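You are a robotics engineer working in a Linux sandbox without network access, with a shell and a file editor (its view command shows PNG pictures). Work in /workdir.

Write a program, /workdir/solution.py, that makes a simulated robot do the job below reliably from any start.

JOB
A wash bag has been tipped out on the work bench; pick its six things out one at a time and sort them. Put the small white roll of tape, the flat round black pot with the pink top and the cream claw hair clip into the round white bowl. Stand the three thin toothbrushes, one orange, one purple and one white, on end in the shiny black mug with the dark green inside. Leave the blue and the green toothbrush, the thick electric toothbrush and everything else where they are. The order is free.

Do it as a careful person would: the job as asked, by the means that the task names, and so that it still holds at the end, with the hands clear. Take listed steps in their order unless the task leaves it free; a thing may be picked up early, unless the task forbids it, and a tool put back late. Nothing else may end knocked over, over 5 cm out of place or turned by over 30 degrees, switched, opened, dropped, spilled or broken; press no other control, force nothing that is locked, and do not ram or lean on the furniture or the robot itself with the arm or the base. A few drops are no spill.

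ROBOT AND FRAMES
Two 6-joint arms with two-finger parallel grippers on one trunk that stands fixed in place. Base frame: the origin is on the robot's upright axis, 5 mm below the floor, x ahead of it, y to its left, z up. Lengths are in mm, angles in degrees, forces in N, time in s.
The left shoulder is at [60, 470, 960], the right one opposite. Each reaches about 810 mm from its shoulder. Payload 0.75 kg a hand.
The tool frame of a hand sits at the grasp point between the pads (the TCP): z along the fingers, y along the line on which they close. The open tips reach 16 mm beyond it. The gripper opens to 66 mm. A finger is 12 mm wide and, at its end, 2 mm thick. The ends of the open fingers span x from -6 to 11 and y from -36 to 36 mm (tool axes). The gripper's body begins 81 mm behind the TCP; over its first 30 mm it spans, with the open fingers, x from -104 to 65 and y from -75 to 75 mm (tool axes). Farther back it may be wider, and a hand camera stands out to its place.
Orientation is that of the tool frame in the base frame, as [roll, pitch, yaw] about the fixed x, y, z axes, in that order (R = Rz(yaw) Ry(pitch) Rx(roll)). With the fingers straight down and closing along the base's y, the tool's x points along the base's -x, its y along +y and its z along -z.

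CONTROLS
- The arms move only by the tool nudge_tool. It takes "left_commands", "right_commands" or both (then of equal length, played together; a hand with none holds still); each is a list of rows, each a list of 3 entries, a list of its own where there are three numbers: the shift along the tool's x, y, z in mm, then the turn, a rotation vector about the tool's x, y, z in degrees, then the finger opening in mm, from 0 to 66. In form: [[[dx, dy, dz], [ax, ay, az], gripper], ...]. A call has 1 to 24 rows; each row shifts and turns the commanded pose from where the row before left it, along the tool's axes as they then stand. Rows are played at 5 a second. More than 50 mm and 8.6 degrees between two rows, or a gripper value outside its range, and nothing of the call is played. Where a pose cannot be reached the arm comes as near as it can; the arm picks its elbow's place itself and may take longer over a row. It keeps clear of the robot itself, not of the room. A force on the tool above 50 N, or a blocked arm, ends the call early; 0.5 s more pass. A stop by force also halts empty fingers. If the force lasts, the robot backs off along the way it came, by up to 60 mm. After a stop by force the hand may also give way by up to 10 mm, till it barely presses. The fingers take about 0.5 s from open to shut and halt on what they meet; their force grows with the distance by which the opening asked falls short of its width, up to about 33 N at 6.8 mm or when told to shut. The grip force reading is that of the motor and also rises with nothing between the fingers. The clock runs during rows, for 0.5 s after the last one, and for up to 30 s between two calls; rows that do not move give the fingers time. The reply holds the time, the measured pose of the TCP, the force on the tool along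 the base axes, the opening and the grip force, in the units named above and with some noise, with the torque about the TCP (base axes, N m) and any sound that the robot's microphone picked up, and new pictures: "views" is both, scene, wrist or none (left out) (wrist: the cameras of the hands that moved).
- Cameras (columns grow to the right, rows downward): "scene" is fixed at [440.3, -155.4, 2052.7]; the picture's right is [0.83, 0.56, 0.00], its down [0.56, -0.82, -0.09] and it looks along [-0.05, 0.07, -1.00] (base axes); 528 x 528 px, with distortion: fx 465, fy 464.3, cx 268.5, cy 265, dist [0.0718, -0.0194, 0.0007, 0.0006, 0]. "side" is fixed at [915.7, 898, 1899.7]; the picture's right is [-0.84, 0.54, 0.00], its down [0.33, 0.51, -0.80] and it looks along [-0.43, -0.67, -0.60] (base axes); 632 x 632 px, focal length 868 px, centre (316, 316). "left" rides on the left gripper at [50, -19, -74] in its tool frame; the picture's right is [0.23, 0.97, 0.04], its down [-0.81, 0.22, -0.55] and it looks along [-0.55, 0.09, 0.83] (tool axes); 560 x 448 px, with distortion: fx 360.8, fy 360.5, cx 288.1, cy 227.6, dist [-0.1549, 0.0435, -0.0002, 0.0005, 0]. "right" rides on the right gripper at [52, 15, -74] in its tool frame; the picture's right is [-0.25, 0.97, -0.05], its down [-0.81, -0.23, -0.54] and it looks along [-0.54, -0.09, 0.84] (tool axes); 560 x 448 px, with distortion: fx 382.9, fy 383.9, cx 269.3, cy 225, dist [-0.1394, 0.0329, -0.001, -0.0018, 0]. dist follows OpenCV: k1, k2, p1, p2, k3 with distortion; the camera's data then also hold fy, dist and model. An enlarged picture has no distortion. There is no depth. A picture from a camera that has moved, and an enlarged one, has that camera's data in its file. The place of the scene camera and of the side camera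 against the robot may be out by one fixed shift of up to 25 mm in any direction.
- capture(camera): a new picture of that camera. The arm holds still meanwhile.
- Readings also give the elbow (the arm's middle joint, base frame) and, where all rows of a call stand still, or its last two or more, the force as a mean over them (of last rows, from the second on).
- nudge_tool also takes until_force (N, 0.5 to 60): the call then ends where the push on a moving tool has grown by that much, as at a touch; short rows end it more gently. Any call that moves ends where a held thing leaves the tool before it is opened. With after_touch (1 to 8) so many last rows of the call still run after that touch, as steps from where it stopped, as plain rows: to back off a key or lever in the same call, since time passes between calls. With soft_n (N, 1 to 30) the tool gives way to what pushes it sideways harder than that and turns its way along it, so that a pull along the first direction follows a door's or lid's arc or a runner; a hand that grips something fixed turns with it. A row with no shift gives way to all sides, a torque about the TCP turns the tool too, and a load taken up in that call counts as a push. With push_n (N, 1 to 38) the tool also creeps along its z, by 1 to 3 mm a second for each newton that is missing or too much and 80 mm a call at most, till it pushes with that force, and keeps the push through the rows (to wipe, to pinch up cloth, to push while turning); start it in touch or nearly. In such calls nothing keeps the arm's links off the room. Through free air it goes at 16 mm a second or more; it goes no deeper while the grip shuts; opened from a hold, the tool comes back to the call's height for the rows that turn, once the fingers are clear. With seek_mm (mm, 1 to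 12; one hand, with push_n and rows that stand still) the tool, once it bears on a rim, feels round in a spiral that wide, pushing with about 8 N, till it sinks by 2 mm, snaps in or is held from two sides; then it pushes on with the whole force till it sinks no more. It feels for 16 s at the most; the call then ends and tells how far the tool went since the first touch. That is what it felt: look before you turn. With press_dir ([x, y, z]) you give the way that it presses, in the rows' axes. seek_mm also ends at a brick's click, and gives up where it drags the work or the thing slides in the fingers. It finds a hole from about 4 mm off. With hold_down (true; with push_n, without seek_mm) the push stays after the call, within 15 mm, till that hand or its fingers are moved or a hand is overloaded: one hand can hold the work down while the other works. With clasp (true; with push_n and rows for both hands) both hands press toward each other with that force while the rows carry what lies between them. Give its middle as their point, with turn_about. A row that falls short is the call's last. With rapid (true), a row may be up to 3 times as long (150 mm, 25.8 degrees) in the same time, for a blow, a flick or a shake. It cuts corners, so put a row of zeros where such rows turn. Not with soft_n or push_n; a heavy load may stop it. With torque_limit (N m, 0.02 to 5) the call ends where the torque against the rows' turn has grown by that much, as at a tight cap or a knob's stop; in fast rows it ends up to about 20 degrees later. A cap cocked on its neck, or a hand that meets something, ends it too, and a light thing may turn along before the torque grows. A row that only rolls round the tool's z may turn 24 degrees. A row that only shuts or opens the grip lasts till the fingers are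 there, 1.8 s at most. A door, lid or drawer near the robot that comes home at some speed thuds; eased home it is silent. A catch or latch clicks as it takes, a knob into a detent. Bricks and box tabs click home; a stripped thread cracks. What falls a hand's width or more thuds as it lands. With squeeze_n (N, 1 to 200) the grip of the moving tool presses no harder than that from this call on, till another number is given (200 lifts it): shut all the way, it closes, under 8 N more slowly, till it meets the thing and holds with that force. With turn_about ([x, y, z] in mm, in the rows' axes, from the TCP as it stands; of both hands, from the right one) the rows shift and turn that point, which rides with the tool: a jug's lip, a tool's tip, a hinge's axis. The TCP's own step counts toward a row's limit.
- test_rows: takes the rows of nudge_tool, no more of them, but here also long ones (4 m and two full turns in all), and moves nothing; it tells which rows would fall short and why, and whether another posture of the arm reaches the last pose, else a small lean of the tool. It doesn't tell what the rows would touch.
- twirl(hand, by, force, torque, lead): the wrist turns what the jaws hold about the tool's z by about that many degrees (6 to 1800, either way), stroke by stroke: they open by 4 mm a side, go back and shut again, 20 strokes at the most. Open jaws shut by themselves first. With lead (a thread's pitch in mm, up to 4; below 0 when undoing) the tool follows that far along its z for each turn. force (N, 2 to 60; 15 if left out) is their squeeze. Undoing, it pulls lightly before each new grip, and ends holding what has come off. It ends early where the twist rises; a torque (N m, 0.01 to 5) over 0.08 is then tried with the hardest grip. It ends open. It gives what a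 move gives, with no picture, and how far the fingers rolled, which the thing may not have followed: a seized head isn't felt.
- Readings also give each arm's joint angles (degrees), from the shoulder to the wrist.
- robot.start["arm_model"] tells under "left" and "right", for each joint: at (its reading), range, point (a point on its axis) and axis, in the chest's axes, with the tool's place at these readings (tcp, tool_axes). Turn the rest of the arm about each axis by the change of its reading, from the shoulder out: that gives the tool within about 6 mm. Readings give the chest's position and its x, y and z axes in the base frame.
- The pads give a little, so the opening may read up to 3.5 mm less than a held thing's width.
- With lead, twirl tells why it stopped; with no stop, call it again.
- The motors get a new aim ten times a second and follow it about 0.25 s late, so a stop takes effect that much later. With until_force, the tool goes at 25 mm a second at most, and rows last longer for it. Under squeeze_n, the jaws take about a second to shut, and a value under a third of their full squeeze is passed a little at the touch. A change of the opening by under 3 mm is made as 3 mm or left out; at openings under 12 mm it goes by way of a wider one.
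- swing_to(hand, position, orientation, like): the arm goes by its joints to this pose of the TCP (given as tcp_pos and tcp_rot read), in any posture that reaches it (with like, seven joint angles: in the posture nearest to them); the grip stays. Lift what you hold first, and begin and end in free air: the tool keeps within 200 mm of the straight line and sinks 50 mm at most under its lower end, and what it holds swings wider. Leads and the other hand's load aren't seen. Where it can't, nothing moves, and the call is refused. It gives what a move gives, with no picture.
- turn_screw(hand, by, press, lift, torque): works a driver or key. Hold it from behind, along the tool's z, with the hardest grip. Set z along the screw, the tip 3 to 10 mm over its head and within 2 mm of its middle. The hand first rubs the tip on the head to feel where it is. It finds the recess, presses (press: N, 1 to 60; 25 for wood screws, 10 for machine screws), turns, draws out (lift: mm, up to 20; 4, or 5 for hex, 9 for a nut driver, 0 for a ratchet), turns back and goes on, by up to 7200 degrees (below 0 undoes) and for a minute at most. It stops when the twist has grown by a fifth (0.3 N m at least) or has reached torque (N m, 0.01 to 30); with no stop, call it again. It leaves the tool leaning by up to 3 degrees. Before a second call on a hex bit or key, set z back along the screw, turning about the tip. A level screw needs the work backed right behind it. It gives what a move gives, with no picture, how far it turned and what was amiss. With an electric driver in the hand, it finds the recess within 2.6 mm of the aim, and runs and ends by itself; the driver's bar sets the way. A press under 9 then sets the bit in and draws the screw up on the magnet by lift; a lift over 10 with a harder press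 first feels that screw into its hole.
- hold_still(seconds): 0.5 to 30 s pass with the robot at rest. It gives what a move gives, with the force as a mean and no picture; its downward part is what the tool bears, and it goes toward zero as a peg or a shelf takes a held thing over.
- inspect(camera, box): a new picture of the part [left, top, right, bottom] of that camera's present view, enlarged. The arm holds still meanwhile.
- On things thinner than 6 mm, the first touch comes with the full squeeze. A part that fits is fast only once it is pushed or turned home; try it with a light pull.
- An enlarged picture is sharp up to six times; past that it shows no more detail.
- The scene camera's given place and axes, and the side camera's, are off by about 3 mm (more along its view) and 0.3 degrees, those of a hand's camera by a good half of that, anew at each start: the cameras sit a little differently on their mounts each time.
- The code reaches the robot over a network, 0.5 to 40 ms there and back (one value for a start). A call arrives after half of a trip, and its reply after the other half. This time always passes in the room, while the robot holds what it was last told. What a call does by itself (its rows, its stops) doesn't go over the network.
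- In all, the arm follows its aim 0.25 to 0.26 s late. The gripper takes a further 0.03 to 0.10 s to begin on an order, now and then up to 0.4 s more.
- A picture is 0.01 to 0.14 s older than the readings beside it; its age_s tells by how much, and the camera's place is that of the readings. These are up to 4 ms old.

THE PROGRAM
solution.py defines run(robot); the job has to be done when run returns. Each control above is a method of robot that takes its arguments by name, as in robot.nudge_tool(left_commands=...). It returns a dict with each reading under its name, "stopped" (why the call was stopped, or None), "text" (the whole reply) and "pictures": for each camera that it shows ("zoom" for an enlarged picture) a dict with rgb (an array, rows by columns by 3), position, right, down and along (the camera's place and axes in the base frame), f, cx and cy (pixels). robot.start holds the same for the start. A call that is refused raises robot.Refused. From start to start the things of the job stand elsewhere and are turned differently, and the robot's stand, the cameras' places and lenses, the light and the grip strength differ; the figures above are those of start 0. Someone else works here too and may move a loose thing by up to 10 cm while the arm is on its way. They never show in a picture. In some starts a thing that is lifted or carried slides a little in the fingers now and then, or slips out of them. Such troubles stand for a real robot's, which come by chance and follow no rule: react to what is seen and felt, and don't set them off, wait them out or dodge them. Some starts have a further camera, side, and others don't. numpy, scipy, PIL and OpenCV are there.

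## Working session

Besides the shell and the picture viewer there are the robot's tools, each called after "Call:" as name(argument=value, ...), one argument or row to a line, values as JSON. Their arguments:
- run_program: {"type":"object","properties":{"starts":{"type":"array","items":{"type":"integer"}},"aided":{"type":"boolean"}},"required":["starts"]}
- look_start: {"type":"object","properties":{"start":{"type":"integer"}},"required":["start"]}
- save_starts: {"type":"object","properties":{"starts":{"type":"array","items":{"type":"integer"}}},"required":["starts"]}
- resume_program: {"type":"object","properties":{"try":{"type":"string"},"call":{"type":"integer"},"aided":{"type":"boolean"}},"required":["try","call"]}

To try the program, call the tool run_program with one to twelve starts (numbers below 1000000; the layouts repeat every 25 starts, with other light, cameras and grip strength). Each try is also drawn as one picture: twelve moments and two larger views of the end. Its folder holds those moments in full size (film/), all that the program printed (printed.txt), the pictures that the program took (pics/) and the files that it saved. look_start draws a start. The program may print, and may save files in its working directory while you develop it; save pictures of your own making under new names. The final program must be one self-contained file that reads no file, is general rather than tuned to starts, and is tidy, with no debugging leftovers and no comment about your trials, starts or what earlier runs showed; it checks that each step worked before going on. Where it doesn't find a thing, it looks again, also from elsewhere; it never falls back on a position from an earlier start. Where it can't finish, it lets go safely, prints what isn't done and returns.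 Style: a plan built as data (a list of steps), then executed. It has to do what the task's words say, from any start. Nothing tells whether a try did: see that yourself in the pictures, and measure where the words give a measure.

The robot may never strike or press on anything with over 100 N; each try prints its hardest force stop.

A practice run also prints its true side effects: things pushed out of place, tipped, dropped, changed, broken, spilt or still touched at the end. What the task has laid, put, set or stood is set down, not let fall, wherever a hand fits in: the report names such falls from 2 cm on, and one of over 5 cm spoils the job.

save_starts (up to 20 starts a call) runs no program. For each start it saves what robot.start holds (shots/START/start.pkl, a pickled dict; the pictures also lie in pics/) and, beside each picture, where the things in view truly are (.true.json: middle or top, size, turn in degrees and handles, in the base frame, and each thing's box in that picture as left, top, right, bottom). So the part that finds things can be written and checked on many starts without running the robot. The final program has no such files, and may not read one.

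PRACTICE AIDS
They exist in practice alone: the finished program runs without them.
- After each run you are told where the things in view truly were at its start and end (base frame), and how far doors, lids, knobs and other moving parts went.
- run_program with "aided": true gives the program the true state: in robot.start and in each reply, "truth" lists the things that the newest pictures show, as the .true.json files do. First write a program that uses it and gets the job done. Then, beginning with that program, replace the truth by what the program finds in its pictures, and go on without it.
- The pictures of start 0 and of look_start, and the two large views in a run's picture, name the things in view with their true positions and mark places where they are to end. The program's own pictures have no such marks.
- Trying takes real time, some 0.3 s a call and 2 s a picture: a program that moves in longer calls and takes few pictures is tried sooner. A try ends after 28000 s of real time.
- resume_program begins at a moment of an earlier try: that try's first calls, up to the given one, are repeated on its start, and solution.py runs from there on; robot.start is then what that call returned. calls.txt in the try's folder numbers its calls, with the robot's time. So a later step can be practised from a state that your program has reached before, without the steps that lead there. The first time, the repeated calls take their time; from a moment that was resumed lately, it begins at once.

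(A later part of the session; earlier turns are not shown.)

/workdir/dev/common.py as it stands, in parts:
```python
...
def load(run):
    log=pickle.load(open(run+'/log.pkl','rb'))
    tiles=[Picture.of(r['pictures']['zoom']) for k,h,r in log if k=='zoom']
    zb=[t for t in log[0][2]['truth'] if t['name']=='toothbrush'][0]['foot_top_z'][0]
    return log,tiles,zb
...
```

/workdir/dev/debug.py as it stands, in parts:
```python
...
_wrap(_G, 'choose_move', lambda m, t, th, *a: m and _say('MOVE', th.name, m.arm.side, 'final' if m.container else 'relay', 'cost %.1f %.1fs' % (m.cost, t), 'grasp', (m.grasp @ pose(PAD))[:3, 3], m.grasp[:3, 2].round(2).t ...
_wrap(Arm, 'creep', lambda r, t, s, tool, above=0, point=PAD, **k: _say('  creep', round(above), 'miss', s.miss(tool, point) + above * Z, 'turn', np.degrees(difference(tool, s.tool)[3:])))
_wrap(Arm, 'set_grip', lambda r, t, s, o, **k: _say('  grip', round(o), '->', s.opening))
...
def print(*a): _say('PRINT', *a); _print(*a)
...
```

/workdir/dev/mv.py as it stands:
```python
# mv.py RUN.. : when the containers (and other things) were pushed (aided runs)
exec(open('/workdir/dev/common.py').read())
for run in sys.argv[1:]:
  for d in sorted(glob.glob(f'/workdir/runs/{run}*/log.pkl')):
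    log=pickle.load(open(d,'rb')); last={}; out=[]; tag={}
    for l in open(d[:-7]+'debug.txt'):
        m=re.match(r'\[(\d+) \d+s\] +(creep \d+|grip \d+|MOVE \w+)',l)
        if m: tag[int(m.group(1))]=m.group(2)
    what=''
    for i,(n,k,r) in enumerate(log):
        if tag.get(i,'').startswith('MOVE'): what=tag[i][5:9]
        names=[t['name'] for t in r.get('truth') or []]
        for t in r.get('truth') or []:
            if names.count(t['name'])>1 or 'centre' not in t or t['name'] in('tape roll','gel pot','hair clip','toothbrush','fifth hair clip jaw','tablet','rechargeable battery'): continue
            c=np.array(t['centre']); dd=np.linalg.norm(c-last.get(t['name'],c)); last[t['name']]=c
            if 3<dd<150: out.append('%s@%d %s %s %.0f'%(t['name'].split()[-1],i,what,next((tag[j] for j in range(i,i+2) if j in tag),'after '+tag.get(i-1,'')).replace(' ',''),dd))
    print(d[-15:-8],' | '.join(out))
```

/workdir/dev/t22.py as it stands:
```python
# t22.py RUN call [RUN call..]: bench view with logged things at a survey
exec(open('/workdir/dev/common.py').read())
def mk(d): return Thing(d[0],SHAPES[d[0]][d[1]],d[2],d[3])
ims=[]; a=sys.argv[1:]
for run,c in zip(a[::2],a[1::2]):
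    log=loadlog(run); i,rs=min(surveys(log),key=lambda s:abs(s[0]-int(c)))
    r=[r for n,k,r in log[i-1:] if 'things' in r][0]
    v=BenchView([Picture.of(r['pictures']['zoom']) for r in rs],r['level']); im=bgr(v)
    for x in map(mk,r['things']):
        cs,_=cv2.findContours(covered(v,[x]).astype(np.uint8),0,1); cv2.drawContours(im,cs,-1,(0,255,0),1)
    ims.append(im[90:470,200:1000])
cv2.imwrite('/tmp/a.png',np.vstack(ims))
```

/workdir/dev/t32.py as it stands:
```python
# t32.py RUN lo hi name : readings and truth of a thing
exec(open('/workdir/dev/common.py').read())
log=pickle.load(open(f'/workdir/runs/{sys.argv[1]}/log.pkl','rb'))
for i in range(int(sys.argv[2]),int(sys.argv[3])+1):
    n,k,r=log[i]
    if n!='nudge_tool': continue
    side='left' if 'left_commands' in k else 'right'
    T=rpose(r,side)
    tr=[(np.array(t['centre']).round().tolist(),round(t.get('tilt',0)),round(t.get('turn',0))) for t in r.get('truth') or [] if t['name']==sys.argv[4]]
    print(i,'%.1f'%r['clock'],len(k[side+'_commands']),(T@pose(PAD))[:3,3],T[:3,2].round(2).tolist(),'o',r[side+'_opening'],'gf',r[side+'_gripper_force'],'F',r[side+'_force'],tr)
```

Call:
run_program(
  starts=[402,1019,1012,1020,1026,1037,34,31],
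  aided=true,
)

```text
start 402: the program ran to its end; ended at 330 s after 287 calls; force stops 0; side effects: none; picture: runs/023_start402/film.png
truly, at the start (base frame, mm): tape roll middle [535.0, -143.0, 922.0], turned 88.0 degrees; washing bowl middle [527.0, 112.0, 934.0], turned -139.0 degrees; gel pot middle [431.0, -134.0, 913.0], turned -155.0 degrees; hair clip middle [401.0, -265.0, 924.0], turned -57.0 degrees; toothbrush middle [584.0, -176.0, 912.0], turned 90.0 degrees; tooth mug middle [536.0, -503.0, 957.0], turned 62.0 degrees; toothbrush middle [550.0, -169.0, 912.0], turned 88.0 degrees; toothbrush middle [510.0, -169.0, 912.0], turned 84.0 degrees; fifth hair clip jaw middle [389.0, -271.0, 923.0], turned to -0.0 degrees (shut 0.0, open 45.0); cleaning cloth middle [506.0, 445.0, 907.0], its own corners [[603.0, 373.0, 907.0], [578.0, 536.0, 907.0], [414.0, 515.0, 907.0], [439.0, 351.0, 908.0]], 100% lying open; folded glasses middle [558.0, 631.0, 926.0], turned -102.0 degrees
truly, at the end (base frame, mm): tape roll middle [536.0, 93.0, 916.0], turned 155.0 degrees; washing bowl middle [527.0, 112.0, 934.0], turned -139.0 degrees; gel pot middle [528.0, 132.0, 926.0], turned -138.0 degrees; hair clip middle [505.0, 95.0, 945.0], turned -95.0 degrees; toothbrush middle [550.0, -480.0, 995.0], turned 100.0 degrees; tooth mug middle [536.0, -502.0, 957.0], turned 62.0 degrees; toothbrush middle [505.0, -497.0, 997.0], turned 155.0 degrees; toothbrush middle [538.0, -479.0, 988.0], turned 104.0 degrees; cleaning cloth middle [506.0, 445.0, 907.0], its own corners [[603.0, 373.0, 907.0], [578.0, 536.0, 907.0], [414.0, 515.0, 907.0], [439.0, 351.0, 908.0]], 100% lying open; folded glasses middle [558.0, 631.0, 926.0],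 turned -102.0 degrees; second monday morning lid middle [419.0, -904.0, 926.0], turned to -0.0 degrees (shut 0.0, open 115.0)
truly, parts that move: fifth hair clip jaw turns from 0 (shut) to 45 (open) degrees: -0 at the start, -0 to -0 on the way, -0 at the end; second monday morning lid turns from 0 (shut) to 115 (open) degrees: -0 at the start, -0 to -0 on the way, -0 at the end; battery tester slider slides from 0 (shut) to 15 (open) mm: -0 at the start, -0 to -0 on the way, -0 at the end; pill crusher lever turns from -75 (shut) to 0 (open) degrees: -75 at the start, -75 to -75 on the way, -75 at the end; dental drawer slides from 0 (shut) to 348 (open) mm: 0 at the start, 0 to 0 on the way, 0 at the end

start 1019: the program ran to its end; ended at 313 s after 220 calls; force stops 0; side effects: none; picture: runs/023_start1019/film.png
truly, at the start (base frame, mm): tape roll middle [506.0, -94.0, 856.0], turned 83.0 degrees; washing bowl middle [519.0, 129.0, 867.0], turned 155.0 degrees; gel pot middle [419.0, -15.0, 847.0], turned 67.0 degrees; hair clip middle [435.0, -190.0, 857.0], turned 85.0 degrees; toothbrush middle [542.0, -204.0, 846.0], turned 76.0 degrees; tooth mug middle [446.0, -394.0, 887.0], turned -7.0 degrees; toothbrush middle [517.0, -112.0, 846.0], turned 80.0 degrees; toothbrush middle [481.0, -120.0, 846.0], turned 83.0 degrees; cleaning cloth middle [520.0, 446.0, 842.0], its own corners [[603.0, 373.0, 842.0], [593.0, 524.0, 842.0], [441.0, 517.0, 842.0], [452.0, 365.0, 842.0]], 100% lying open; fifth hair clip jaw middle [447.0, -193.0, 857.0], turned to -0.0 degrees (shut 0.0, open 45.0); folded glasses middle [581.0, 612.0, 859.0], turned -106.0 degrees; pill crusher lever middle [553.0, -372.0, 932.0], turned to -75.0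 degrees (shut -75.0, open 0.0); saline bottle cap middle [611.0, -296.0, 946.0], turned -131.0 degrees; saline bottle middle [611.0, -296.0, 895.0], turned -131.0 degrees; scarf ring middle [717.0, 547.0, 847.0], turned 84.0 degrees; pill crusher middle [570.0, -405.0, 859.0], turned 27.0 degrees
truly, at the end (base frame, mm): tape roll middle [520.0, 111.0, 851.0], turned 93.0 degrees; washing bowl middle [519.0, 129.0, 867.0], turned 155.0 degrees; gel pot middle [521.0, 120.0, 867.0], turned 0.0 degrees; hair clip middle [499.0, 104.0, 888.0], turned -131.0 degrees; toothbrush middle [416.0, -404.0, 927.0], turned -148.0 degrees; tooth mug middle [446.0, -394.0, 887.0], turned -7.0 degrees; toothbrush middle [459.0, -411.0, 919.0], turned -79.0 degrees; toothbrush middle [443.0, -414.0, 916.0], turned -84.0 degrees; second monday morning lid middle [339.0, -782.0, 858.0], turned to -0.0 degrees (shut 0.0, open 115.0); second tuesday morning lid middle [338.0, -807.0, 858.0], turned to -0.0 degrees (shut 0.0, open 115.0); second wednesday morning lid middle [337.0, -832.0, 858.0], turned to -0.0 degrees (shut 0.0, open 115.0); pill crusher lever middle [553.0, -372.0, 932.0], turned to -75.0 degrees (shut -75.0, open 0.0); second thursday morning lid middle [336.0, -857.0, 858.0], turned to -0.0 degrees (shut 0.0, open 115.0); cleaning cloth middle [520.0, 446.0, 842.0], its own corners [[603.0, 373.0, 842.0], [593.0, 524.0, 842.0], [441.0, 517.0, 842.0], [452.0, 365.0, 842.0]], 100% lying open; morning pill organiser middle [339.0, -858.0, 848.0], turned -92.0 degrees; tablet middle [561.0, -545.0, 846.0], turned -84.0 degrees
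truly, parts that move: fifth hair clip jaw turns from 0 (shut) to 45 (open) degrees: -0 at the start, -0 to -0 on the way, -0 at the end; pill crusher lever turns from -75 (shut) to 0 (open) degrees: -75 at the start, -75 to -75 on the way, -75 at the end; second monday morning lid turns from 0 (shut) to 115 (open) degrees: -0 at the start, -0 to -0 on the way, -0 at the end; second tuesday morning lid turns from 0 (shut) to 115 (open) degrees: -0 at the start, -0 to -0 on the way, -0 at the end; second wednesday morning lid turns from 0 (shut) to 115 (open) degrees: -0 at the start, -0 to -0 on the way, -0 at the end; second thursday morning lid turns from 0 (shut) to 115 (open) degrees: -0 at the start, -0 to -0 on the way, -0 at the end; battery tester slider slides from 0 (shut) to 14 (open) mm: -0 at the start, -0 to -0 on the way, -0 at the end; dental drawer slides from 0 (shut) to 319 (open) mm: 0 at the start, 0 to 0 on the way, 0 at the end

start 1012: the program ran to its end; ended at 384 s after 275 calls; force stops 0; side effects: none; picture: runs/023_start1012/film.png
truly, at the start (base frame, mm): tape roll middle [498.0, 57.0, 920.0], turned 99.0 degrees; washing bowl middle [434.0, 267.0, 937.0], turned 83.0 degrees; gel pot middle [419.0, 63.0, 912.0], turned -179.0 degrees; hair clip middle [414.0, -42.0, 924.0], turned 77.0 degrees; toothbrush middle [530.0, 32.0, 910.0], turned 97.0 degrees; tooth mug middle [537.0, -179.0, 955.0], turned 89.0 degrees; toothbrush middle [498.0, 28.0, 910.0], turned 95.0 degrees; toothbrush middle [458.0, 36.0, 910.0], turned 94.0 degrees; cleaning cloth middle [360.0, 635.0, 905.0], its own corners [[466.0, 577.0, 905.0], [419.0, 736.0, 905.0], [259.0, 691.0, 905.0], [306.0, 533.0, 906.0]], 100% lying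 open; second monday morning lid middle [461.0, -712.0, 924.0], turned to -0.0 degrees (shut 0.0, open 115.0); water jug middle [602.0, 598.0, 968.0], turned 137.0 degrees; second tuesday morning lid middle [466.0, -740.0, 924.0], turned to -0.0 degrees (shut 0.0, open 115.0); comb middle [587.0, 373.0, 904.0], turned -76.0 degrees; second wednesday morning lid middle [471.0, -768.0, 924.0], turned to -0.0 degrees (shut 0.0, open 115.0); folded glasses middle [385.0, 826.0, 924.0], turned -94.0 degrees; toothbrush middle [655.0, 443.0, 910.0], turned -88.0 degrees
truly, at the end (base frame, mm): tape roll middle [439.0, 297.0, 915.0], turned -109.0 degrees; washing bowl middle [436.0, 270.0, 937.0], turned 84.0 degrees; gel pot middle [455.0, 256.0, 926.0], turned 151.0 degrees; hair clip middle [401.0, 280.0, 938.0], turned 71.0 degrees; toothbrush middle [547.0, -160.0, 989.0], turned 32.0 degrees; tooth mug middle [535.0, -181.0, 955.0], turned 89.0 degrees; toothbrush middle [559.0, -184.0, 989.0], turned 21.0 degrees; toothbrush middle [554.0, -172.0, 988.0], turned 29.0 degrees; cleaning cloth middle [360.0, 635.0, 905.0], its own corners [[466.0, 577.0, 905.0], [419.0, 736.0, 905.0], [259.0, 691.0, 905.0], [306.0, 533.0, 906.0]], 100% lying open; second monday morning lid middle [461.0, -712.0, 924.0], turned to -0.0 degrees (shut 0.0, open 115.0); second tuesday morning lid middle [466.0, -740.0, 924.0], turned to -0.0 degrees (shut 0.0, open 115.0); folded glasses middle [385.0, 826.0, 924.0], turned -94.0 degrees; second wednesday morning lid middle [471.0, -768.0, 924.0], turned to -0.0 degrees (shut 0.0, open 115.0); fifth hair clip jaw middle [416.0, 273.0, 938.0], turned to -0.0 degrees (shut 0.0, open 45.0); second thursday morning lid middle [476.0, -796.0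, 924.0], turned to -0.0 degrees (shut 0.0, open 115.0); water jug middle [602.0, 598.0, 968.0], turned 137.0 degrees
truly, parts that move: second monday morning lid turns from 0 (shut) to 115 (open) degrees: -0 at the start, -0 to -0 on the way, -0 at the end; second tuesday morning lid turns from 0 (shut) to 115 (open) degrees: -0 at the start, -0 to -0 on the way, -0 at the end; second wednesday morning lid turns from 0 (shut) to 115 (open) degrees: -0 at the start, -0 to -0 on the way, -0 at the end; second thursday morning lid turns from 0 (shut) to 115 (open) degrees: -0 at the start, -0 to -0 on the way, -0 at the end; fifth hair clip jaw turns from 0 (shut) to 45 (open) degrees: -0 at the start, -0 to -0 on the way, -0 at the end; pill crusher lever turns from -75 (shut) to 0 (open) degrees: -75 at the start, -75 to -75 on the way, -75 at the end; battery drawer slides from 0 (shut) to 348 (open) mm: 0 at the start, 0 to 0 on the way, 0 at the end; battery tester slider slides from 0 (shut) to 15 (open) mm: -0 at the start, -0 to -0 on the way, -0 at the end

start 1020: the program ran to its end; ended at 284 s after 176 calls; force stops 0; side effects: none; picture: runs/023_start1020/film.png
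truly, at the start (base frame, mm): tape roll middle [425.0, -126.0, 838.0], turned 97.0 degrees; washing bowl middle [421.0, 53.0, 850.0], turned -7.0 degrees; gel pot middle [354.0, -88.0, 830.0], turned 86.0 degrees; hair clip middle [324.0, -206.0, 840.0], turned 152.0 degrees; toothbrush middle [463.0, -149.0, 829.0], turned 81.0 degrees; tooth mug middle [456.0, -361.0, 870.0], turned 67.0 degrees; toothbrush middle [504.0, -167.0, 829.0], turned 84.0 degrees; toothbrush middle [424.0, -152.0, 829.0], turned 86.0 degrees; fifth hair clip jaw middle [332.0, -195.0, 840.0], turned to -0.0 degrees (shut 0.0, open 45.0); pill crusher lever middle [598.0, -395.0, 914.0], turned to -75.0 degrees (shut -75.0, open 0.0); saline bottle cap middle [633.0, -313.0, 923.0], turned -116.0 degrees; battery tester slider middle [606.0, -222.0, 849.0], slid to -0.0 (shut 0.0, open 13.0); battery tester middle [585.0, -191.0, 836.0], turned -84.0 degrees; saline bottle middle [633.0, -313.0, 875.0], turned -116.0 degrees; pill crusher middle [574.0, -422.0, 842.0], turned -42.0 degrees; comb middle [524.0, 211.0, 823.0], turned -115.0 degrees
truly, at the end (base frame, mm): tape roll middle [406.0, 66.0, 833.0], turned -103.0 degrees; washing bowl middle [421.0, 53.0, 850.0], turned -7.0 degrees; gel pot middle [438.0, 44.0, 842.0], turned 83.0 degrees; hair clip middle [405.0, 76.0, 860.0], turned 38.0 degrees; toothbrush middle [463.0, -385.0, 902.0], turned -94.0 degrees; tooth mug middle [452.0, -367.0, 870.0], turned 67.0 degrees; toothbrush middle [451.0, -386.0, 898.0], turned -94.0 degrees; toothbrush middle [441.0, -383.0, 901.0], turned -99.0 degrees; second monday morning lid middle [305.0, -819.0, 842.0], turned to -0.0 degrees (shut 0.0, open 115.0); tablet middle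 [503.0, -574.0, 828.0], turned -84.0 degrees; tablet middle [506.0, -604.0, 828.0], turned -84.0 degrees; tablet middle [509.0, -634.0, 828.0], turned -84.0 degrees; second tuesday morning lid middle [306.0, -846.0, 842.0], turned to -0.0 degrees (shut 0.0, open 115.0); tablet dish middle [522.0, -602.0, 827.0], turned -84.0 degrees; tablet middle [536.0, -570.0, 828.0], turned -84.0 degrees; tablet middle [539.0, -601.0, 828.0], turned -84.0 degrees
truly, parts that move: fifth hair clip jaw turns from 0 (shut) to 45 (open) degrees: -0 at the start, -0 to 4.5 on the way, -0 at the end; pill crusher lever turns from -75 (shut) to 0 (open) degrees: -75 at the start, -75 to -75 on the way, -75 at the end; battery tester slider slides from 0 (shut) to 13 (open) mm: -0 at the start, -0 to -0 on the way, -0 at the end; second monday morning lid turns from 0 (shut) to 115 (open) degrees: -0 at the start, -0 to -0 on the way, -0 at the end; second tuesday morning lid turns from 0 (shut) to 115 (open) degrees: -0 at the start, -0 to -0 on the way, -0 at the end

start 1026: the program ran to its end; ended at 269 s after 183 calls; force stops 0; side effects: none; picture: runs/023_start1026/film.png
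truly, at the start (base frame, mm): tape roll middle [459.0, 81.0, 831.0], turned 105.0 degrees; washing bowl middle [384.0, 279.0, 845.0], turned 65.0 degrees; gel pot middle [344.0, -12.0, 825.0], turned 69.0 degrees; hair clip middle [348.0, -78.0, 835.0], turned 7.0 degrees; toothbrush middle [594.0, -14.0, 824.0], turned -2.0 degrees; tooth mug middle [504.0, -154.0, 865.0], turned 127.0 degrees; toothbrush middle [476.0, 68.0, 824.0], turned 95.0 degrees; toothbrush middle [428.0, 59.0, 824.0], turned 111.0 degrees; fifth hair clip jaw middle [347.0, -91.0, 835.0], turned to -0.0 degrees (shut 0.0, open 45.0); battery tester middle [562.0, 78.0, 831.0], turned -80.0 degrees; battery tester slider middle [585.0, 48.0, 844.0], slid to -0.0 (shut 0.0, open 13.0); saline bottle cap middle [638.0, -94.0, 908.0], turned -64.0 degrees; rechargeable battery middle [624.0, 220.0, 828.0], turned -84.0 degrees; comb middle [534.0, 392.0, 819.0], turned -77.0 degrees; saline bottle middle [638.0, -94.0, 865.0], turned -64.0 degrees; dental drawer middle [468.0, 187.0, 692.0], slid to 0.0 (shut 0.0, open 311.0)
truly, at the end (base frame, mm): tape roll middle [381.0, 276.0, 829.0], turned 165.0 degrees; washing bowl middle [384.0, 279.0, 845.0], turned 64.0 degrees; gel pot middle [384.0, 278.0, 845.0], turned 64.0 degrees; hair clip middle [361.0, 255.0, 867.0], turned 172.0 degrees; toothbrush middle [675.0, -11.0, 824.0], turned -2.0 degrees; tooth mug middle [503.0, -154.0, 865.0], turned 127.0 degrees; toothbrush middle [522.0, -147.0, 895.0], turned 0.0 degrees; toothbrush middle [521.0, -162.0, 895.0], turned -6.0 degrees; second monday morning lid middle [409.0, -604.0, 837.0], turned to -0.0 degrees (shut 0.0, open 115.0); second tuesday morning lid middle [413.0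, -630.0, 837.0], turned to -0.0 degrees (shut 0.0, open 115.0); cleaning cloth middle [377.0, 604.0, 820.0], its own corners [[469.0, 548.0, 820.0], [434.0, 691.0, 820.0], [289.0, 659.0, 820.0], [325.0, 515.0, 821.0]], 100% lying open; second wednesday morning lid middle [416.0, -656.0, 837.0], turned to -0.0 degrees (shut 0.0, open 115.0); second thursday morning lid middle [420.0, -682.0, 837.0], turned to -0.0 degrees (shut 0.0, open 115.0); second friday morning lid middle [423.0, -708.0, 837.0], turned to -0.0 degrees (shut 0.0, open 115.0); morning pill organiser middle [423.0, -681.0, 827.0], turned -82.0 degrees; folded glasses middle [407.0, 774.0, 837.0], turned -96.0 degrees
truly, parts that move: fifth hair clip jaw turns from 0 (shut) to 45 (open) degrees: -0 at the start, -0 to -0 on the way, -0 at the end; battery tester slider slides from 0 (shut) to 13 (open) mm: -0 at the start, -0 to -0 on the way, -0 at the end; dental drawer slides from 0 (shut) to 311 (open) mm: 0 at the start, 0 to 0 on the way, 0 at the end; second monday morning lid turns from 0 (shut) to 115 (open) degrees: -0 at the start, -0 to -0 on the way, -0 at the end; second tuesday morning lid turns from 0 (shut) to 115 (open) degrees: -0 at the start, -0 to -0 on the way, -0 at the end; second wednesday morning lid turns from 0 (shut) to 115 (open) degrees: -0 at the start, -0 to -0 on the way, -0 at the end; pill crusher lever turns from -75 (shut) to 0 (open) degrees: -75 at the start, -75 to -75 on the way, -75 at the end; second thursday morning lid turns from 0 (shut) to 115 (open) degrees: -0 at the start, -0 to -0 on the way, -0 at the end
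the white toothbrush is no longer where it was
there is no safe way to bring the white toothbrush to the mug
there is no safe way to bring the white toothbrush to the mug
there is no safe way to bring the white toothbrush to the mug
not done: the white toothbrush is not in the mug

start 1037: the program ran to its end; ended at 405 s after 298 calls; force stops 0; side effects: none; picture: runs/023_start1037/film.png
truly, at the start (base frame, mm): tape roll middle [503.0, 52.0, 920.0], turned 94.0 degrees; washing bowl middle [434.0, 267.0, 937.0], turned 83.0 degrees; gel pot middle [419.0, 63.0, 912.0], turned -179.0 degrees; hair clip middle [414.0, -42.0, 924.0], turned 77.0 degrees; toothbrush middle [529.0, 32.0, 910.0], turned 97.0 degrees; tooth mug middle [537.0, -179.0, 955.0], turned 89.0 degrees; toothbrush middle [496.0, 29.0, 910.0], turned 96.0 degrees; toothbrush middle [458.0, 36.0, 910.0], turned 94.0 degrees; second monday morning lid middle [461.0, -712.0, 924.0], turned to -0.0 degrees (shut 0.0, open 115.0); fifth hair clip jaw middle [430.0, -48.0, 924.0], turned to -0.0 degrees (shut 0.0, open 45.0); second tuesday morning lid middle [466.0, -740.0, 924.0], turned to -0.0 degrees (shut 0.0, open 115.0); second wednesday morning lid middle [471.0, -768.0, 924.0], turned to -0.0 degrees (shut 0.0, open 115.0); rechargeable battery middle [611.0, 205.0, 914.0], turned -84.0 degrees; second thursday morning lid middle [476.0, -796.0, 924.0], turned to -0.0 degrees (shut 0.0, open 115.0); rechargeable battery middle [640.0, 208.0, 914.0], turned -84.0 degrees; morning pill organiser middle [479.0, -795.0, 912.0], turned -80.0 degrees
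truly, at the end (base frame, mm): tape roll middle [449.0, 252.0, 915.0], turned 92.0 degrees; washing bowl middle [429.0, 270.0, 937.0], turned 83.0 degrees; gel pot middle [410.0, 284.0, 925.0], turned -24.0 degrees; hair clip middle [445.0, 261.0, 946.0], turned 62.0 degrees; toothbrush middle [561.0, -181.0, 988.0], turned 22.0 degrees; tooth mug middle [537.0, -179.0, 955.0], turned 89.0 degrees; toothbrush middle [547.0, -157.0, 990.0], turned 34.0 degrees; toothbrush middle [557.0, -170.0, 985.0], turned 30.0 degrees; cleaning cloth middle [360.0, 635.0, 905.0], its own corners [[466.0, 577.0, 905.0], [419.0, 736.0, 905.0], [259.0, 691.0, 905.0], [306.0, 533.0, 906.0]], 100% lying open; second monday morning lid middle [461.0, -712.0, 924.0], turned to -0.0 degrees (shut 0.0, open 115.0); second tuesday morning lid middle [466.0, -740.0, 924.0], turned to -0.0 degrees (shut 0.0, open 115.0); folded glasses middle [385.0, 826.0, 924.0], turned -94.0 degrees; second wednesday morning lid middle [471.0, -768.0, 924.0], turned to -0.0 degrees (shut 0.0, open 115.0); second thursday morning lid middle [476.0, -796.0, 924.0], turned to -0.0 degrees (shut 0.0, open 115.0); water jug middle [602.0, 598.0, 968.0], turned 137.0 degrees; morning pill organiser middle [479.0, -795.0, 912.0], turned -80.0 degrees
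truly, parts that move: second monday morning lid turns from 0 (shut) to 115 (open) degrees: -0 at the start, -0 to -0 on the way, -0 at the end; fifth hair clip jaw turns from 0 (shut) to 45 (open) degrees: -0 at the start, -0 to 24 on the way, -0 at the end; second tuesday morning lid turns from 0 (shut) to 115 (open) degrees: -0 at the start, -0 to -0 on the way, -0 at the end; second wednesday morning lid turns from 0 (shut) to 115 (open) degrees: -0 at the start, -0 to -0 on the way, -0 at the end; second thursday morning lid turns from 0 (shut) to 115 (open) degrees: -0 at the start, -0 to -0 on the way, -0 at the end; pill crusher lever turns from -75 (shut) to 0 (open) degrees: -75 at the start, -75 to -75 on the way, -75 at the end; battery drawer slides from 0 (shut) to 348 (open) mm: 0 at the start, 0 to 0 on the way, 0 at the end; battery tester slider slides from 0 (shut) to 15 (open) mm: -0 at the start, -0 to -0 on the way, -0 at the end
the clip is no longer where it was

start 34: the program ran to its end; ended at 308 s after 211 calls; force stops 0; side effects: none; picture: runs/023_start34/film.png
truly, at the start (base frame, mm): tape roll middle [455.0, -79.0, 918.0], turned 92.0 degrees; washing bowl middle [398.0, 143.0, 939.0], turned 148.0 degrees; gel pot middle [368.0, -44.0, 915.0], turned 11.0 degrees; hair clip middle [339.0, -123.0, 927.0], turned 162.0 degrees; toothbrush middle [516.0, -108.0, 913.0], turned 84.0 degrees; tooth mug middle [420.0, -441.0, 957.0], turned 44.0 degrees; toothbrush middle [486.0, -121.0, 913.0], turned 86.0 degrees; toothbrush middle [439.0, -132.0, 913.0], turned 101.0 degrees; fifth hair clip jaw middle [346.0, -108.0, 926.0], turned to -0.0 degrees (shut 0.0, open 45.0); cleaning cloth middle [433.0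, 490.0, 908.0], its own corners [[530.0, 419.0, 908.0], [504.0, 581.0, 908.0], [341.0, 558.0, 908.0], [367.0, 396.0, 908.0]], 100% lying open; folded glasses middle [482.0, 675.0, 926.0], turned -101.0 degrees; pill crusher lever middle [623.0, -385.0, 1005.0], turned to -75.0 degrees (shut -75.0, open 0.0); battery tester slider middle [631.0, -174.0, 935.0], slid to -0.0 (shut 0.0, open 15.0)
truly, at the end (base frame, mm): tape roll middle [417.0, 124.0, 918.0], turned 141.0 degrees; washing bowl middle [392.0, 115.0, 939.0], turned 137.0 degrees; gel pot middle [373.0, 103.0, 928.0], turned -20.0 degrees; hair clip middle [396.0, 139.0, 944.0], turned 140.0 degrees; toothbrush middle [455.0, -435.0, 1003.0], turned 42.0 degrees; tooth mug middle [420.0, -441.0, 957.0], turned 44.0 degrees; toothbrush middle [387.0, -446.0, 998.0], turned 179.0 degrees; toothbrush middle [424.0, -419.0, 988.0], turned 96.0 degrees; cleaning cloth middle [433.0, 490.0, 908.0], its own corners [[530.0, 419.0, 908.0], [504.0, 581.0, 908.0], [341.0, 558.0, 908.0], [367.0, 396.0, 908.0]], 100% lying open; folded glasses middle [482.0, 675.0, 926.0], turned -101.0 degrees; second monday morning lid middle [358.0, -850.0, 926.0], turned to -0.0 degrees (shut 0.0, open 115.0); second tuesday morning lid middle [359.0, -878.0, 926.0], turned to -0.0 degrees (shut 0.0, open 115.0); pill crusher lever middle [623.0, -385.0, 1005.0], turned to -75.0 degrees (shut -75.0, open 0.0); second wednesday morning lid middle [360.0, -906.0, 926.0], turned to -0.0 degrees (shut 0.0, open 115.0); tablet middle [613.0, -613.0, 912.0], turned -125.0 degrees
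truly, parts that move: fifth hair clip jaw turns from 0 (shut) to 45 (open) degrees: -0 at the start, -0 to -0 on the way, -0 at the end; pill crusher lever turns from -75 (shut) to 0 (open) degrees: -75 at the start, -75 to -75 on the way, -75 at the end; battery tester slider slides from 0 (shut) to 15 (open) mm: -0 at the start, -0 to -0 on the way, -0 at the end; second monday morning lid turns from 0 (shut) to 115 (open) degrees: -0 at the start, -0 to -0 on the way, -0 at the end; second tuesday morning lid turns from 0 (shut) to 115 (open) degrees: -0 at the start, -0 to -0 on the way, -0 at the end; second wednesday morning lid turns from 0 (shut) to 115 (open) degrees: -0 at the start, -0 to -0 on the way, -0 at the end
stopped in row 1 (left hand): the held thing left the tool; the commanded pose is now the measured one

start 31: the program ran to its end; ended at 375 s after 267 calls; force stops 0; side effects: none; picture: runs/023_start31/film.png
truly, at the start (base frame, mm): tape roll middle [425.0, -84.0, 851.0], turned 91.0 degrees; washing bowl middle [428.0, 214.0, 866.0], turned -51.0 degrees; gel pot middle [362.0, 43.0, 844.0], turned -15.0 degrees; hair clip middle [307.0, -147.0, 855.0], turned 10.0 degrees; toothbrush middle [505.0, -139.0, 842.0], turned -87.0 degrees; tooth mug middle [371.0, -348.0, 883.0], turned 91.0 degrees; toothbrush middle [454.0, -110.0, 842.0], turned 98.0 degrees; toothbrush middle [409.0, -103.0, 842.0], turned 88.0 degrees; fifth hair clip jaw middle [307.0, -162.0, 855.0], turned to -0.0 degrees (shut 0.0, open 45.0); saline bottle cap middle [585.0, -215.0, 933.0], turned -82.0 degrees; saline bottle middle [585.0, -215.0, 886.0], turned -82.0 degrees; rechargeable battery middle [596.0, 52.0, 846.0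], turned -76.0 degrees; pill crusher lever middle [634.0, -361.0, 928.0], turned to -75.0 degrees (shut -75.0, open 0.0); rechargeable battery middle [625.0, 60.0, 846.0], turned -76.0 degrees; dental drawer middle [448.0, 23.0, 706.0], slid to 0.0 (shut 0.0, open 320.0); battery tester middle [644.0, -86.0, 849.0], turned -78.0 degrees
truly, at the end (base frame, mm): tape roll middle [426.0, 190.0, 847.0], turned 58.0 degrees; washing bowl middle [428.0, 214.0, 866.0], turned -51.0 degrees; gel pot middle [436.0, 234.0, 856.0], turned -53.0 degrees; hair clip middle [410.0, 189.0, 875.0], turned 149.0 degrees; toothbrush middle [387.0, -331.0, 917.0], turned 85.0 degrees; tooth mug middle [371.0, -348.0, 883.0], turned 91.0 degrees; toothbrush middle [364.0, -326.0, 916.0], turned 139.0 degrees; toothbrush middle [348.0, -336.0, 916.0], turned 149.0 degrees; folded glasses middle [414.0, 629.0, 855.0], turned -99.0 degrees; cleaning cloth middle [375.0, 456.0, 837.0], its own corners [[467.0, 394.0, 837.0], [437.0, 543.0, 837.0], [287.0, 517.0, 837.0], [317.0, 367.0, 838.0]], 100% lying open; second monday morning lid middle [350.0, -790.0, 854.0], turned to -0.0 degrees (shut 0.0, open 115.0); second tuesday morning lid middle [352.0, -816.0, 854.0], turned to -0.0 degrees (shut 0.0, open 115.0); tablet middle [523.0, -549.0, 841.0], turned -63.0 degrees; second wednesday morning lid middle [355.0, -842.0, 854.0], turned to -0.0 degrees (shut 0.0, open 115.0); water jug middle [542.0, 383.0, 898.0], turned 48.0 degrees; scarf ring middle [558.0, 586.0, 843.0], turned 91.0 degrees
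truly, parts that move: fifth hair clip jaw turns from 0 (shut) to 45 (open) degrees: -0 at the start, -0 to 4.5 on the way, -0 at the end; pill crusher lever turns from -75 (shut) to 0 (open) degrees: -75 at the start, -75 to -75 on the way, -75 at the end; dental drawer slides from 0 (shut) to 320 (open) mm: 0 at the start, 0 to 0 on the way, 0 at the end; battery tester slider slides from 0 (shut) to 14 (open) mm: -0 at the start, -0 to -0 on the way, -0 at the end; tablet drawer slides from 0 (shut) to 320 (open) mm: 0 at the start, 0 to 0 on the way, 0 at the end; second monday morning lid turns from 0 (shut) to 115 (open) degrees: -0 at the start, -0 to -0 on the way, -0 at the end; second tuesday morning lid turns from 0 (shut) to 115 (open) degrees: -0 at the start, -0 to -0 on the way, -0 at the end; second wednesday morning lid turns from 0 (shut) to 115 (open) degrees: -0 at the start, -0 to -0 on the way, -0 at the end
the bowl is no longer where it was
```

```bash
cd /workdir && export OMP_NUM_THREADS=1; cat dev/t38.py; tail -22 runs/023_start1026/debug.txt | cut -c1-250; python3 dev/mv.py 023 | cut -c1-250; grep -v -E "^ +(File|try:|~|\^)|TypeError|hook failed|^$" runs/023_start34/debug.txt | grep -B8 -A5 STOPPED | cut -c1-230; python3 dev/t22.py 023_start1026 183; ls runs | grep -E "^02[12]"
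```

```text
# replay all logged choices with the present planner; print those whose cost changed
exec(open('/workdir/dev/common.py').read())
def mk(d): return Thing(d[0],SHAPES[d[0]][d[1]],d[2],d[3])
for d in sorted(sum((glob.glob(f'/workdir/runs/{r}*') for r in sys.argv[1:]),[])):
    log=loadlog(d.split('/')[-1]); txt=open(d+'/debug.txt').read()
    class R: start=log[0][2]
    arms=[Arm(R,s) for s in SHOULDERS]
    for a,e in zip(arms,re.findall(r'array\(\[([^]]*)\]',[l for l in txt.splitlines() if 'bearings' in l][0])): a.errors=np.array(e.split(','),float)
    S=surveys(log); out=[]; bench=None
    for c,nm,side,kind,cost in re.findall(r'\[(\d+) \d+s\] MOVE (.*?) (left|right) (\w+) cost ([\d.]+)',txt):
        if float(cost)<4.5 and nm not in('pot','clip'): continue
        i,rs=min(S,key=lambda s:abs(s[0]-int(c))); r=log[int(c)][2]
        if 'things' not in r: continue
        v=BenchView([Picture.of(r['pictures']['zoom']) for r in rs],r['level'],bench); bench=v.bench; T={x[0]:mk(x) for x in r['things']}
        ter=Terrain(v,clutter_heights(v,clutter_cells(v,list(T.values()))),[t for n,t in T.items() if n!=nm])
        m=choose_move(T[nm],T['mug' if nm in BRUSHES else 'bowl'],arms,ter,[])
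        if not m or abs(m.cost-float(cost))>1 or bool(m.container)!=(kind=='final'): out.append('%s %s%s>%s'%(nm[:4],kind[0],cost,m and '%s%.1f'%('f' if m.container else 'r',m.cost)))
    print(d[-8:],' '.join(out),flush=True)
[143 220s] hook failed creep Traceback (most recent call last):
  File "solution.py", line 1513, in g
    try: after(r, _tm.process_time() - t, *a, **k)
         ~~~~~^^^^^^^^^^^^^^^^^^^^^^^^^^^^^^^^^^^^
TypeError: <lambda>() got multiple values for argument 'point'

[145 222s]   grip 24 -> 24.2
[154 232s]   new_area mug 2147
[154 232s] view 4.0s bowl[378,266,0]/0 mug[496,-168,0]/4 whit[587,-28,0]/-2 tape*[379,265,4]/0 pot*[379,266,20]/0 clip*[364,251,35]/-2 oran*[518,-179,70]/-8 purp*[520,-160,71]/0
[154 232s] MOVE white toothbrush right relay cost 14.5 2.0s grasp [-55.7   0.    8. ] [0.59, -0.0, -0.81] open 19 q [  54.   60.   42.  -36.   59. -112.] [15. 34. 94. 35. 67. 55.] goal [ 405. -220.  829.]
[157 247s] sight right True 0.67 [ 2.9  5.1 -0.6 -0.1 -0.   0.1]
[157 247s]   snapped white toothbrush [ 0.2 -2.   0. ] 0.22 vis 0.42 was 0.10
[157 247s] PRINT the white toothbrush is no longer where it was
[165 255s] view 3.0s bowl[378,266,0]/0 mug[496,-168,0]/4 whit[669,-25,0]/-2 tape*[379,265,4]/0 pot*[379,266,20]/0 clip*[364,251,35]/-2 oran*[518,-179,70]/-8 purp*[520,-160,71]/0
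[165 255s] PRINT there is no safe way to bring the white toothbrush to the mug
[171 255s] view 2.8s bowl[378,266,0]/0 mug[496,-168,0]/4 whit[669,-25,0]/-2 tape*[379,265,4]/0 pot*[379,266,20]/0 clip*[364,251,35]/-2 oran*[518,-179,70]/-8 purp*[520,-160,71]/0
[171 255s] PRINT there is no safe way to bring the white toothbrush to the mug
[177 255s] view 2.6s bowl[378,266,0]/0 mug[496,-168,0]/4 whit[669,-25,0]/-2 tape*[379,265,4]/0 pot*[379,266,20]/0 clip*[364,251,35]/-2 oran*[518,-179,70]/-8 purp*[520,-160,71]/0
[177 255s] PRINT there is no safe way to bring the white toothbrush to the mug
[183 255s] view 2.7s bowl[378,266,0]/0 mug[496,-168,0]/4 whit[669,-25,0]/-3 tape*[379,265,4]/0 pot*[379,266,20]/0 clip*[364,251,35]/-2 oran*[518,-179,70]/-8 purp*[520,-160,71]/0
[183 255s] PRINT not done: the white toothbrush is not in the mug
[183 255s] cpu 59 rss 412
art1012 bowl@40 tape after 3 | bowl@100 clip after 5
art1019 
art1020 mug@167 whit after 6
art1026 
art1037 bowl@118 clip after 6
start31 
start34 bowl@37 tape after 8 | bowl@38 tape after 13 | bowl@39 tape grip57 19 | bowl@40 tape grip57 9
tart402 
[81 125s]   snapped clip [-0.7  1.8  0. ] 0.88 vis 0.94 was 0.57
[83 127s]   creep 15 miss [-0.2 -0.5  1.2] turn [-0.5  0.5  0.3]
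[84 128s]   creep 4 miss [-0.7  0.1 -0.2] turn [-0.9  0.3  0. ]
[86 129s]   creep 0 miss [ 0.3  1.  -1. ] turn [-0.9  0.3 -0.1]
[87 132s]   grip 0 -> 30.2
[91 137s] sight left True 0.84 [ 0.5  1.1 -1.4 -0.2 -0.2 -0.2]
[91 137s]   snapped bowl [-0.4 -0.1  0. ] 0.89 vis 0.96 was 0.86
[93 140s]   creep 71 miss [ 0.3 -1.1 -4.2] turn [6.  6.9 1.3]
[97 144s] STOPPED stopped in row 1 (left hand): the held thing left the tool; the commanded pose is now the measured one
[97 144s] PRINT stopped in row 1 (left hand): the held thing left the tool; the commanded pose is now the measured one
[99 146s]   grip 59 -> 59.4
[108 156s]   new_area bowl 3950
[108 156s] view 0.6s bowl[387,106,0]/16 mug[415,-457,0]/-5 oran[434,-143,0]/101 purp[482,-132,0]/86 whit[512,-121,0]/84 tape*~[392,107,4]/0 pot*[368,87,17]/-3 clip*[414,108,30]/-5
[108 156s] MOVE orange toothbrush right final cost 0.6 2.6s grasp [20.8  0.   7.4] [-0.31, 0.0, -0.95] open 25 q [ 51.  46.  47. -17.  97. 132.] [-15.   9. 100.  43.  95.  63.] goal [ 410. -426. 1008.]
```

View /tmp/a.png

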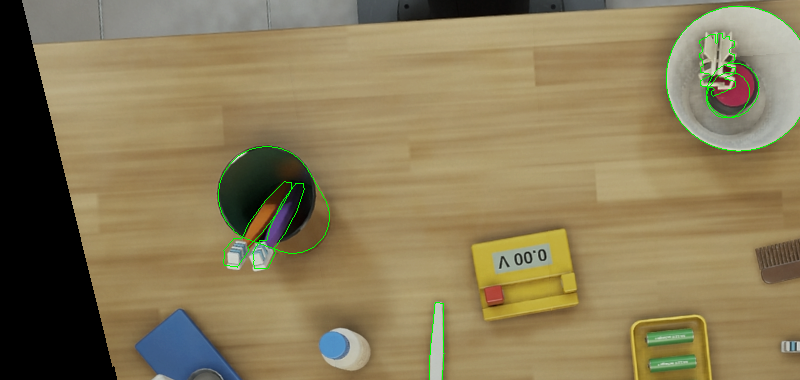

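```bash
cd /workdir && export OMP_NUM_THREADS=1; sed -i 's/lambda r, t, s, tool, above=0, point=PAD, \*\*k/lambda r, t, s, tool, above=0, tolerance=0, point=PAD, **k/' dev/debug.py; grep -v -E "^ +(File|try:|~|\^)|TypeError|hook failed|^$" runs/023_start34/debug.txt | sed -n 7,24p | cut -c1-250; python3 dev/t32.py 023_start34 29 41 'washing bowl' | cut -c1-200; python3 dev/t32.py 023_start34 29 41 'tape roll' | sed 's/.*\] \[/[/' | tr '\n' ' '; python3 - <<'E'
import pickle
s=pickle.load(open('/workdir/shots/1026/start.pkl','rb'))
print()
print([(j['range']) for j in s['arm_model']['right']['joints']] if 'joints' in s['arm_model']['right'] else str(s['arm_model']['right'])[:900])
E
```

```text
[22 36s] view 4.3s bowl[394,134,0]/2 mug[415,-457,0]/-5 pot[363,-55,0]/5 oran[434,-143,0]/101 purp[482,-132,0]/86 whit[512,-120,0]/84 clip[337,-128,0]/-17 tape~[452,-92,0]/0
[22 36s] bearings 13.6s level 912.0 [(3, array([-0.4, -0.1, -0. ,  0.3,  1.7, -1.7,  3.5, -8. , 10. ])), (3, array([ -0.3,  -0.3,  -0.2,   3.1,   1.9,  -3.5,   4.3, -19.4,   8.5]))]
[22 36s] MOVE tape right final cost 10.3 3.9s grasp [0.  0.  9.2] [0.25, 0.07, -0.97] open 57 q [ 49.  34.  67. -12.  65.  40.] [ 60.  50.  41.   2.  55. -14.] goal [394. 108. 924.]
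[24 54s] sight right True 0.82 [-1.   1.2 -0.8 -0.4  0.1 -0.4]
[24 54s]   snapped tape [2.5 0.2 0. ] 0.75 vis 0.93 was 0.49
[26 56s]   creep 16 miss [-0.6 -0.7  1.6] turn [-1.2  1.1 -0.5]
[27 57s]   creep 4 miss [-0.   0.  -0.7] turn [-0.6  0.5 -0.3]
[28 58s]   creep 0 miss [-0.3 -0.2 -0. ] turn [-0.6  0.4 -0.2]
[29 59s]   grip 0 -> 41.8
[33 65s] sight right False 0.12 [-10.2  21.5  16.2  -7.    1.2  -8.3]
[33 65s]   snapped bowl [ 0.1 -0.1  0. ] 0.84 vis 1.07 was 0.84
[34 66s]   creep 71 miss [ 0.2 -0.1 -0.7] turn [-4.9  3.3 -0. ]
[40 72s]   grip 57 -> 56.8
[49 81s]   new_area bowl 1937
[49 81s] view 0.5s bowl[390,108,0]/9 mug[415,-457,0]/-5 pot[363,-55,0]/5 oran[434,-143,0]/101 purp[482,-132,0]/86 whit[512,-121,0]/84 clip[337,-128,0]/-17 tape*~[394,109,4]/0
[49 81s] MOVE pot left final cost 4.0 1.7s grasp [0.  0.  8.4] [-0.07, -0.25, -0.97] open 66 q [ -56.   45.   48.  -11.   75. -133.] [-43.  27.  76. -16.  77. -84.] goal [371.  89. 934.]
[51 90s] sight left False 0.36 [ 4.3 -9.5 -4.8  5.4  2.9 -1. ]
[51 90s]   snapped pot [-1.1  2.2  0. ] 0.96 vis 0.93 was 0.69
29 58.7 2 [460.6 -72.3 911.7] [0.31, 0.07, -0.95] o 41.8 gf 33.3 F [-6.7, -8.1, 0.7] [([398.0, 143.0, 939.0], 0, 0)]
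30 60.6 7 [460.6 -71.  968.5] [0.36, 0.14, -0.92] o 41.8 gf 32.9 F [0.1, 0.5, -6.9] [([398.0, 143.0, 939.0], 0, 0)]
31 63.9 13 [ 396.6  126.1 1015.4] [0.32, 0.58, -0.75] o 41.8 gf 33.5 F [0.2, -0.1, 4.3] [([398.0, 143.0, 939.0], 0, 0)]
33 64.6 1 [ 396.6  126.4 1015.6] [0.32, 0.59, -0.75] o 41.8 gf 33.4 F [0.9, 0.8, 4.7] [([398.0, 143.0, 939.0], 0, 0)]
34 66.5 2 [396.4 126.9 994.8] [0.3, 0.56, -0.77] o 41.8 gf 32.7 F [2.8, 4.2, 6.0] [([398.0, 143.0, 939.0], 0, 0)]
35 67.4 2 [396.2 126.9 974.1] [0.29, 0.54, -0.79] o 41.8 gf 32.7 F [1.5, 3.0, 6.9] [([398.0, 143.0, 939.0], 0, 0)]
36 68.4 2 [396.5 127.5 949.5] [0.27, 0.52, -0.81] o 41.8 gf 32.9 F [-7.7, -11.7, 0.0] [([398.0, 143.0, 939.0], 0, 0)]
37 69.3 2 [396.5 127.5 939.4] [0.27, 0.51, -0.82] o 41.8 gf 33.5 F [-10.5, -18.2, -0.1] [([401.0, 146.0, 946.0], 8, 0)]
38 70.2 2 [397.2 127.4 923.8] [0.26, 0.5, -0.83] o 41.8 gf 33.1 F [4.7, 8.0, 10.5] [([402.0, 136.0, 955.0], 21, 0)]
39 70.9 1 [397.7 127.2 926.3] [0.26, 0.49, -0.83] o 41.8 gf 33.3 F [-1.1, -4.1, 1.3] [([395.0, 126.0, 940.0], 1, 0)]
40 72.1 2 [397.7 127.2 926.4] [0.26, 0.49, -0.83] o 56.8 gf 0.1 F [-5.2, -10.2, -1.7] [([394.0, 117.0, 939.0], 0, 0)]
41 74.4 9 [ 389.7  109.  1008.2] [0.28, 0.52, -0.81] o 56.8 gf 0.1 F [7.1, 12.5, -1.6] [([394.0, 117.0, 939.0], 0, 0)]
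[([456.0, -80.0, 918.0], 167, 0)] [([456.0, -80.0, 974.0], 171, 0)] [([398.0, 111.0, 1020.0], 166, 0)] [([398.0, 112.0, 1020.0], 166, 0)] [([398.0, 113.0, 1000.0], 168, 0)] [([397.0, 113.0, 980.0], 169, 0)] [([397.0, 113.0, 956.0], 171, 0)] [([398.0, 114.0, 946.0], 172, 0)] [([398.0, 114.0, 930.0], 173, 0)] [([398.0, 114.0, 933.0], 173, 0)] [([404.0, 113.0, 918.0], 180, 0)] [([404.0, 113.0, 918.0], 180, 0)] 
{'at': [60.97, 22.37, 0.0, 51.81, 0.02, 106.58, 60.88], 'range': [[-175.0, 175.0], [-104.0, 70.0], [0.0, 0.0], [2.0, 178.0], [-175.0, 175.0], [-105.0, 126.0], [-175.0, 175.0]], 'point': [[60.0, -470.0, -48.1], [60.0, -470.0, 0.0], [60.0, -470.0, 0.0], [142.1, -322.0, 254.8], [235.5, -153.8, 309.3], [282.2, -69.6, 336.5], [281.5, -70.8, 231.8]], 'axis': [[0.0, 0.0, 1.0], [-0.8744, 0.4852, 0.0], [0.0, 0.0, 0.0], [-0.8744, 0.4852, 0.0], [0.4669, 0.8413, 0.2726], [-0.8744, 0.4852, 0.0003], [-0.0067, -0.0115, -0.9999]], 'slides': [False, False, False, False, False, False, False], 'tcp': [280.9, -71.9, 136.8], 'tool_axes': [[-1.0, -0.0009, 0.0059], [-0.0009, 0.9999, -0.0115], [-0.0059, -0.0115, -0.9999]]}
```

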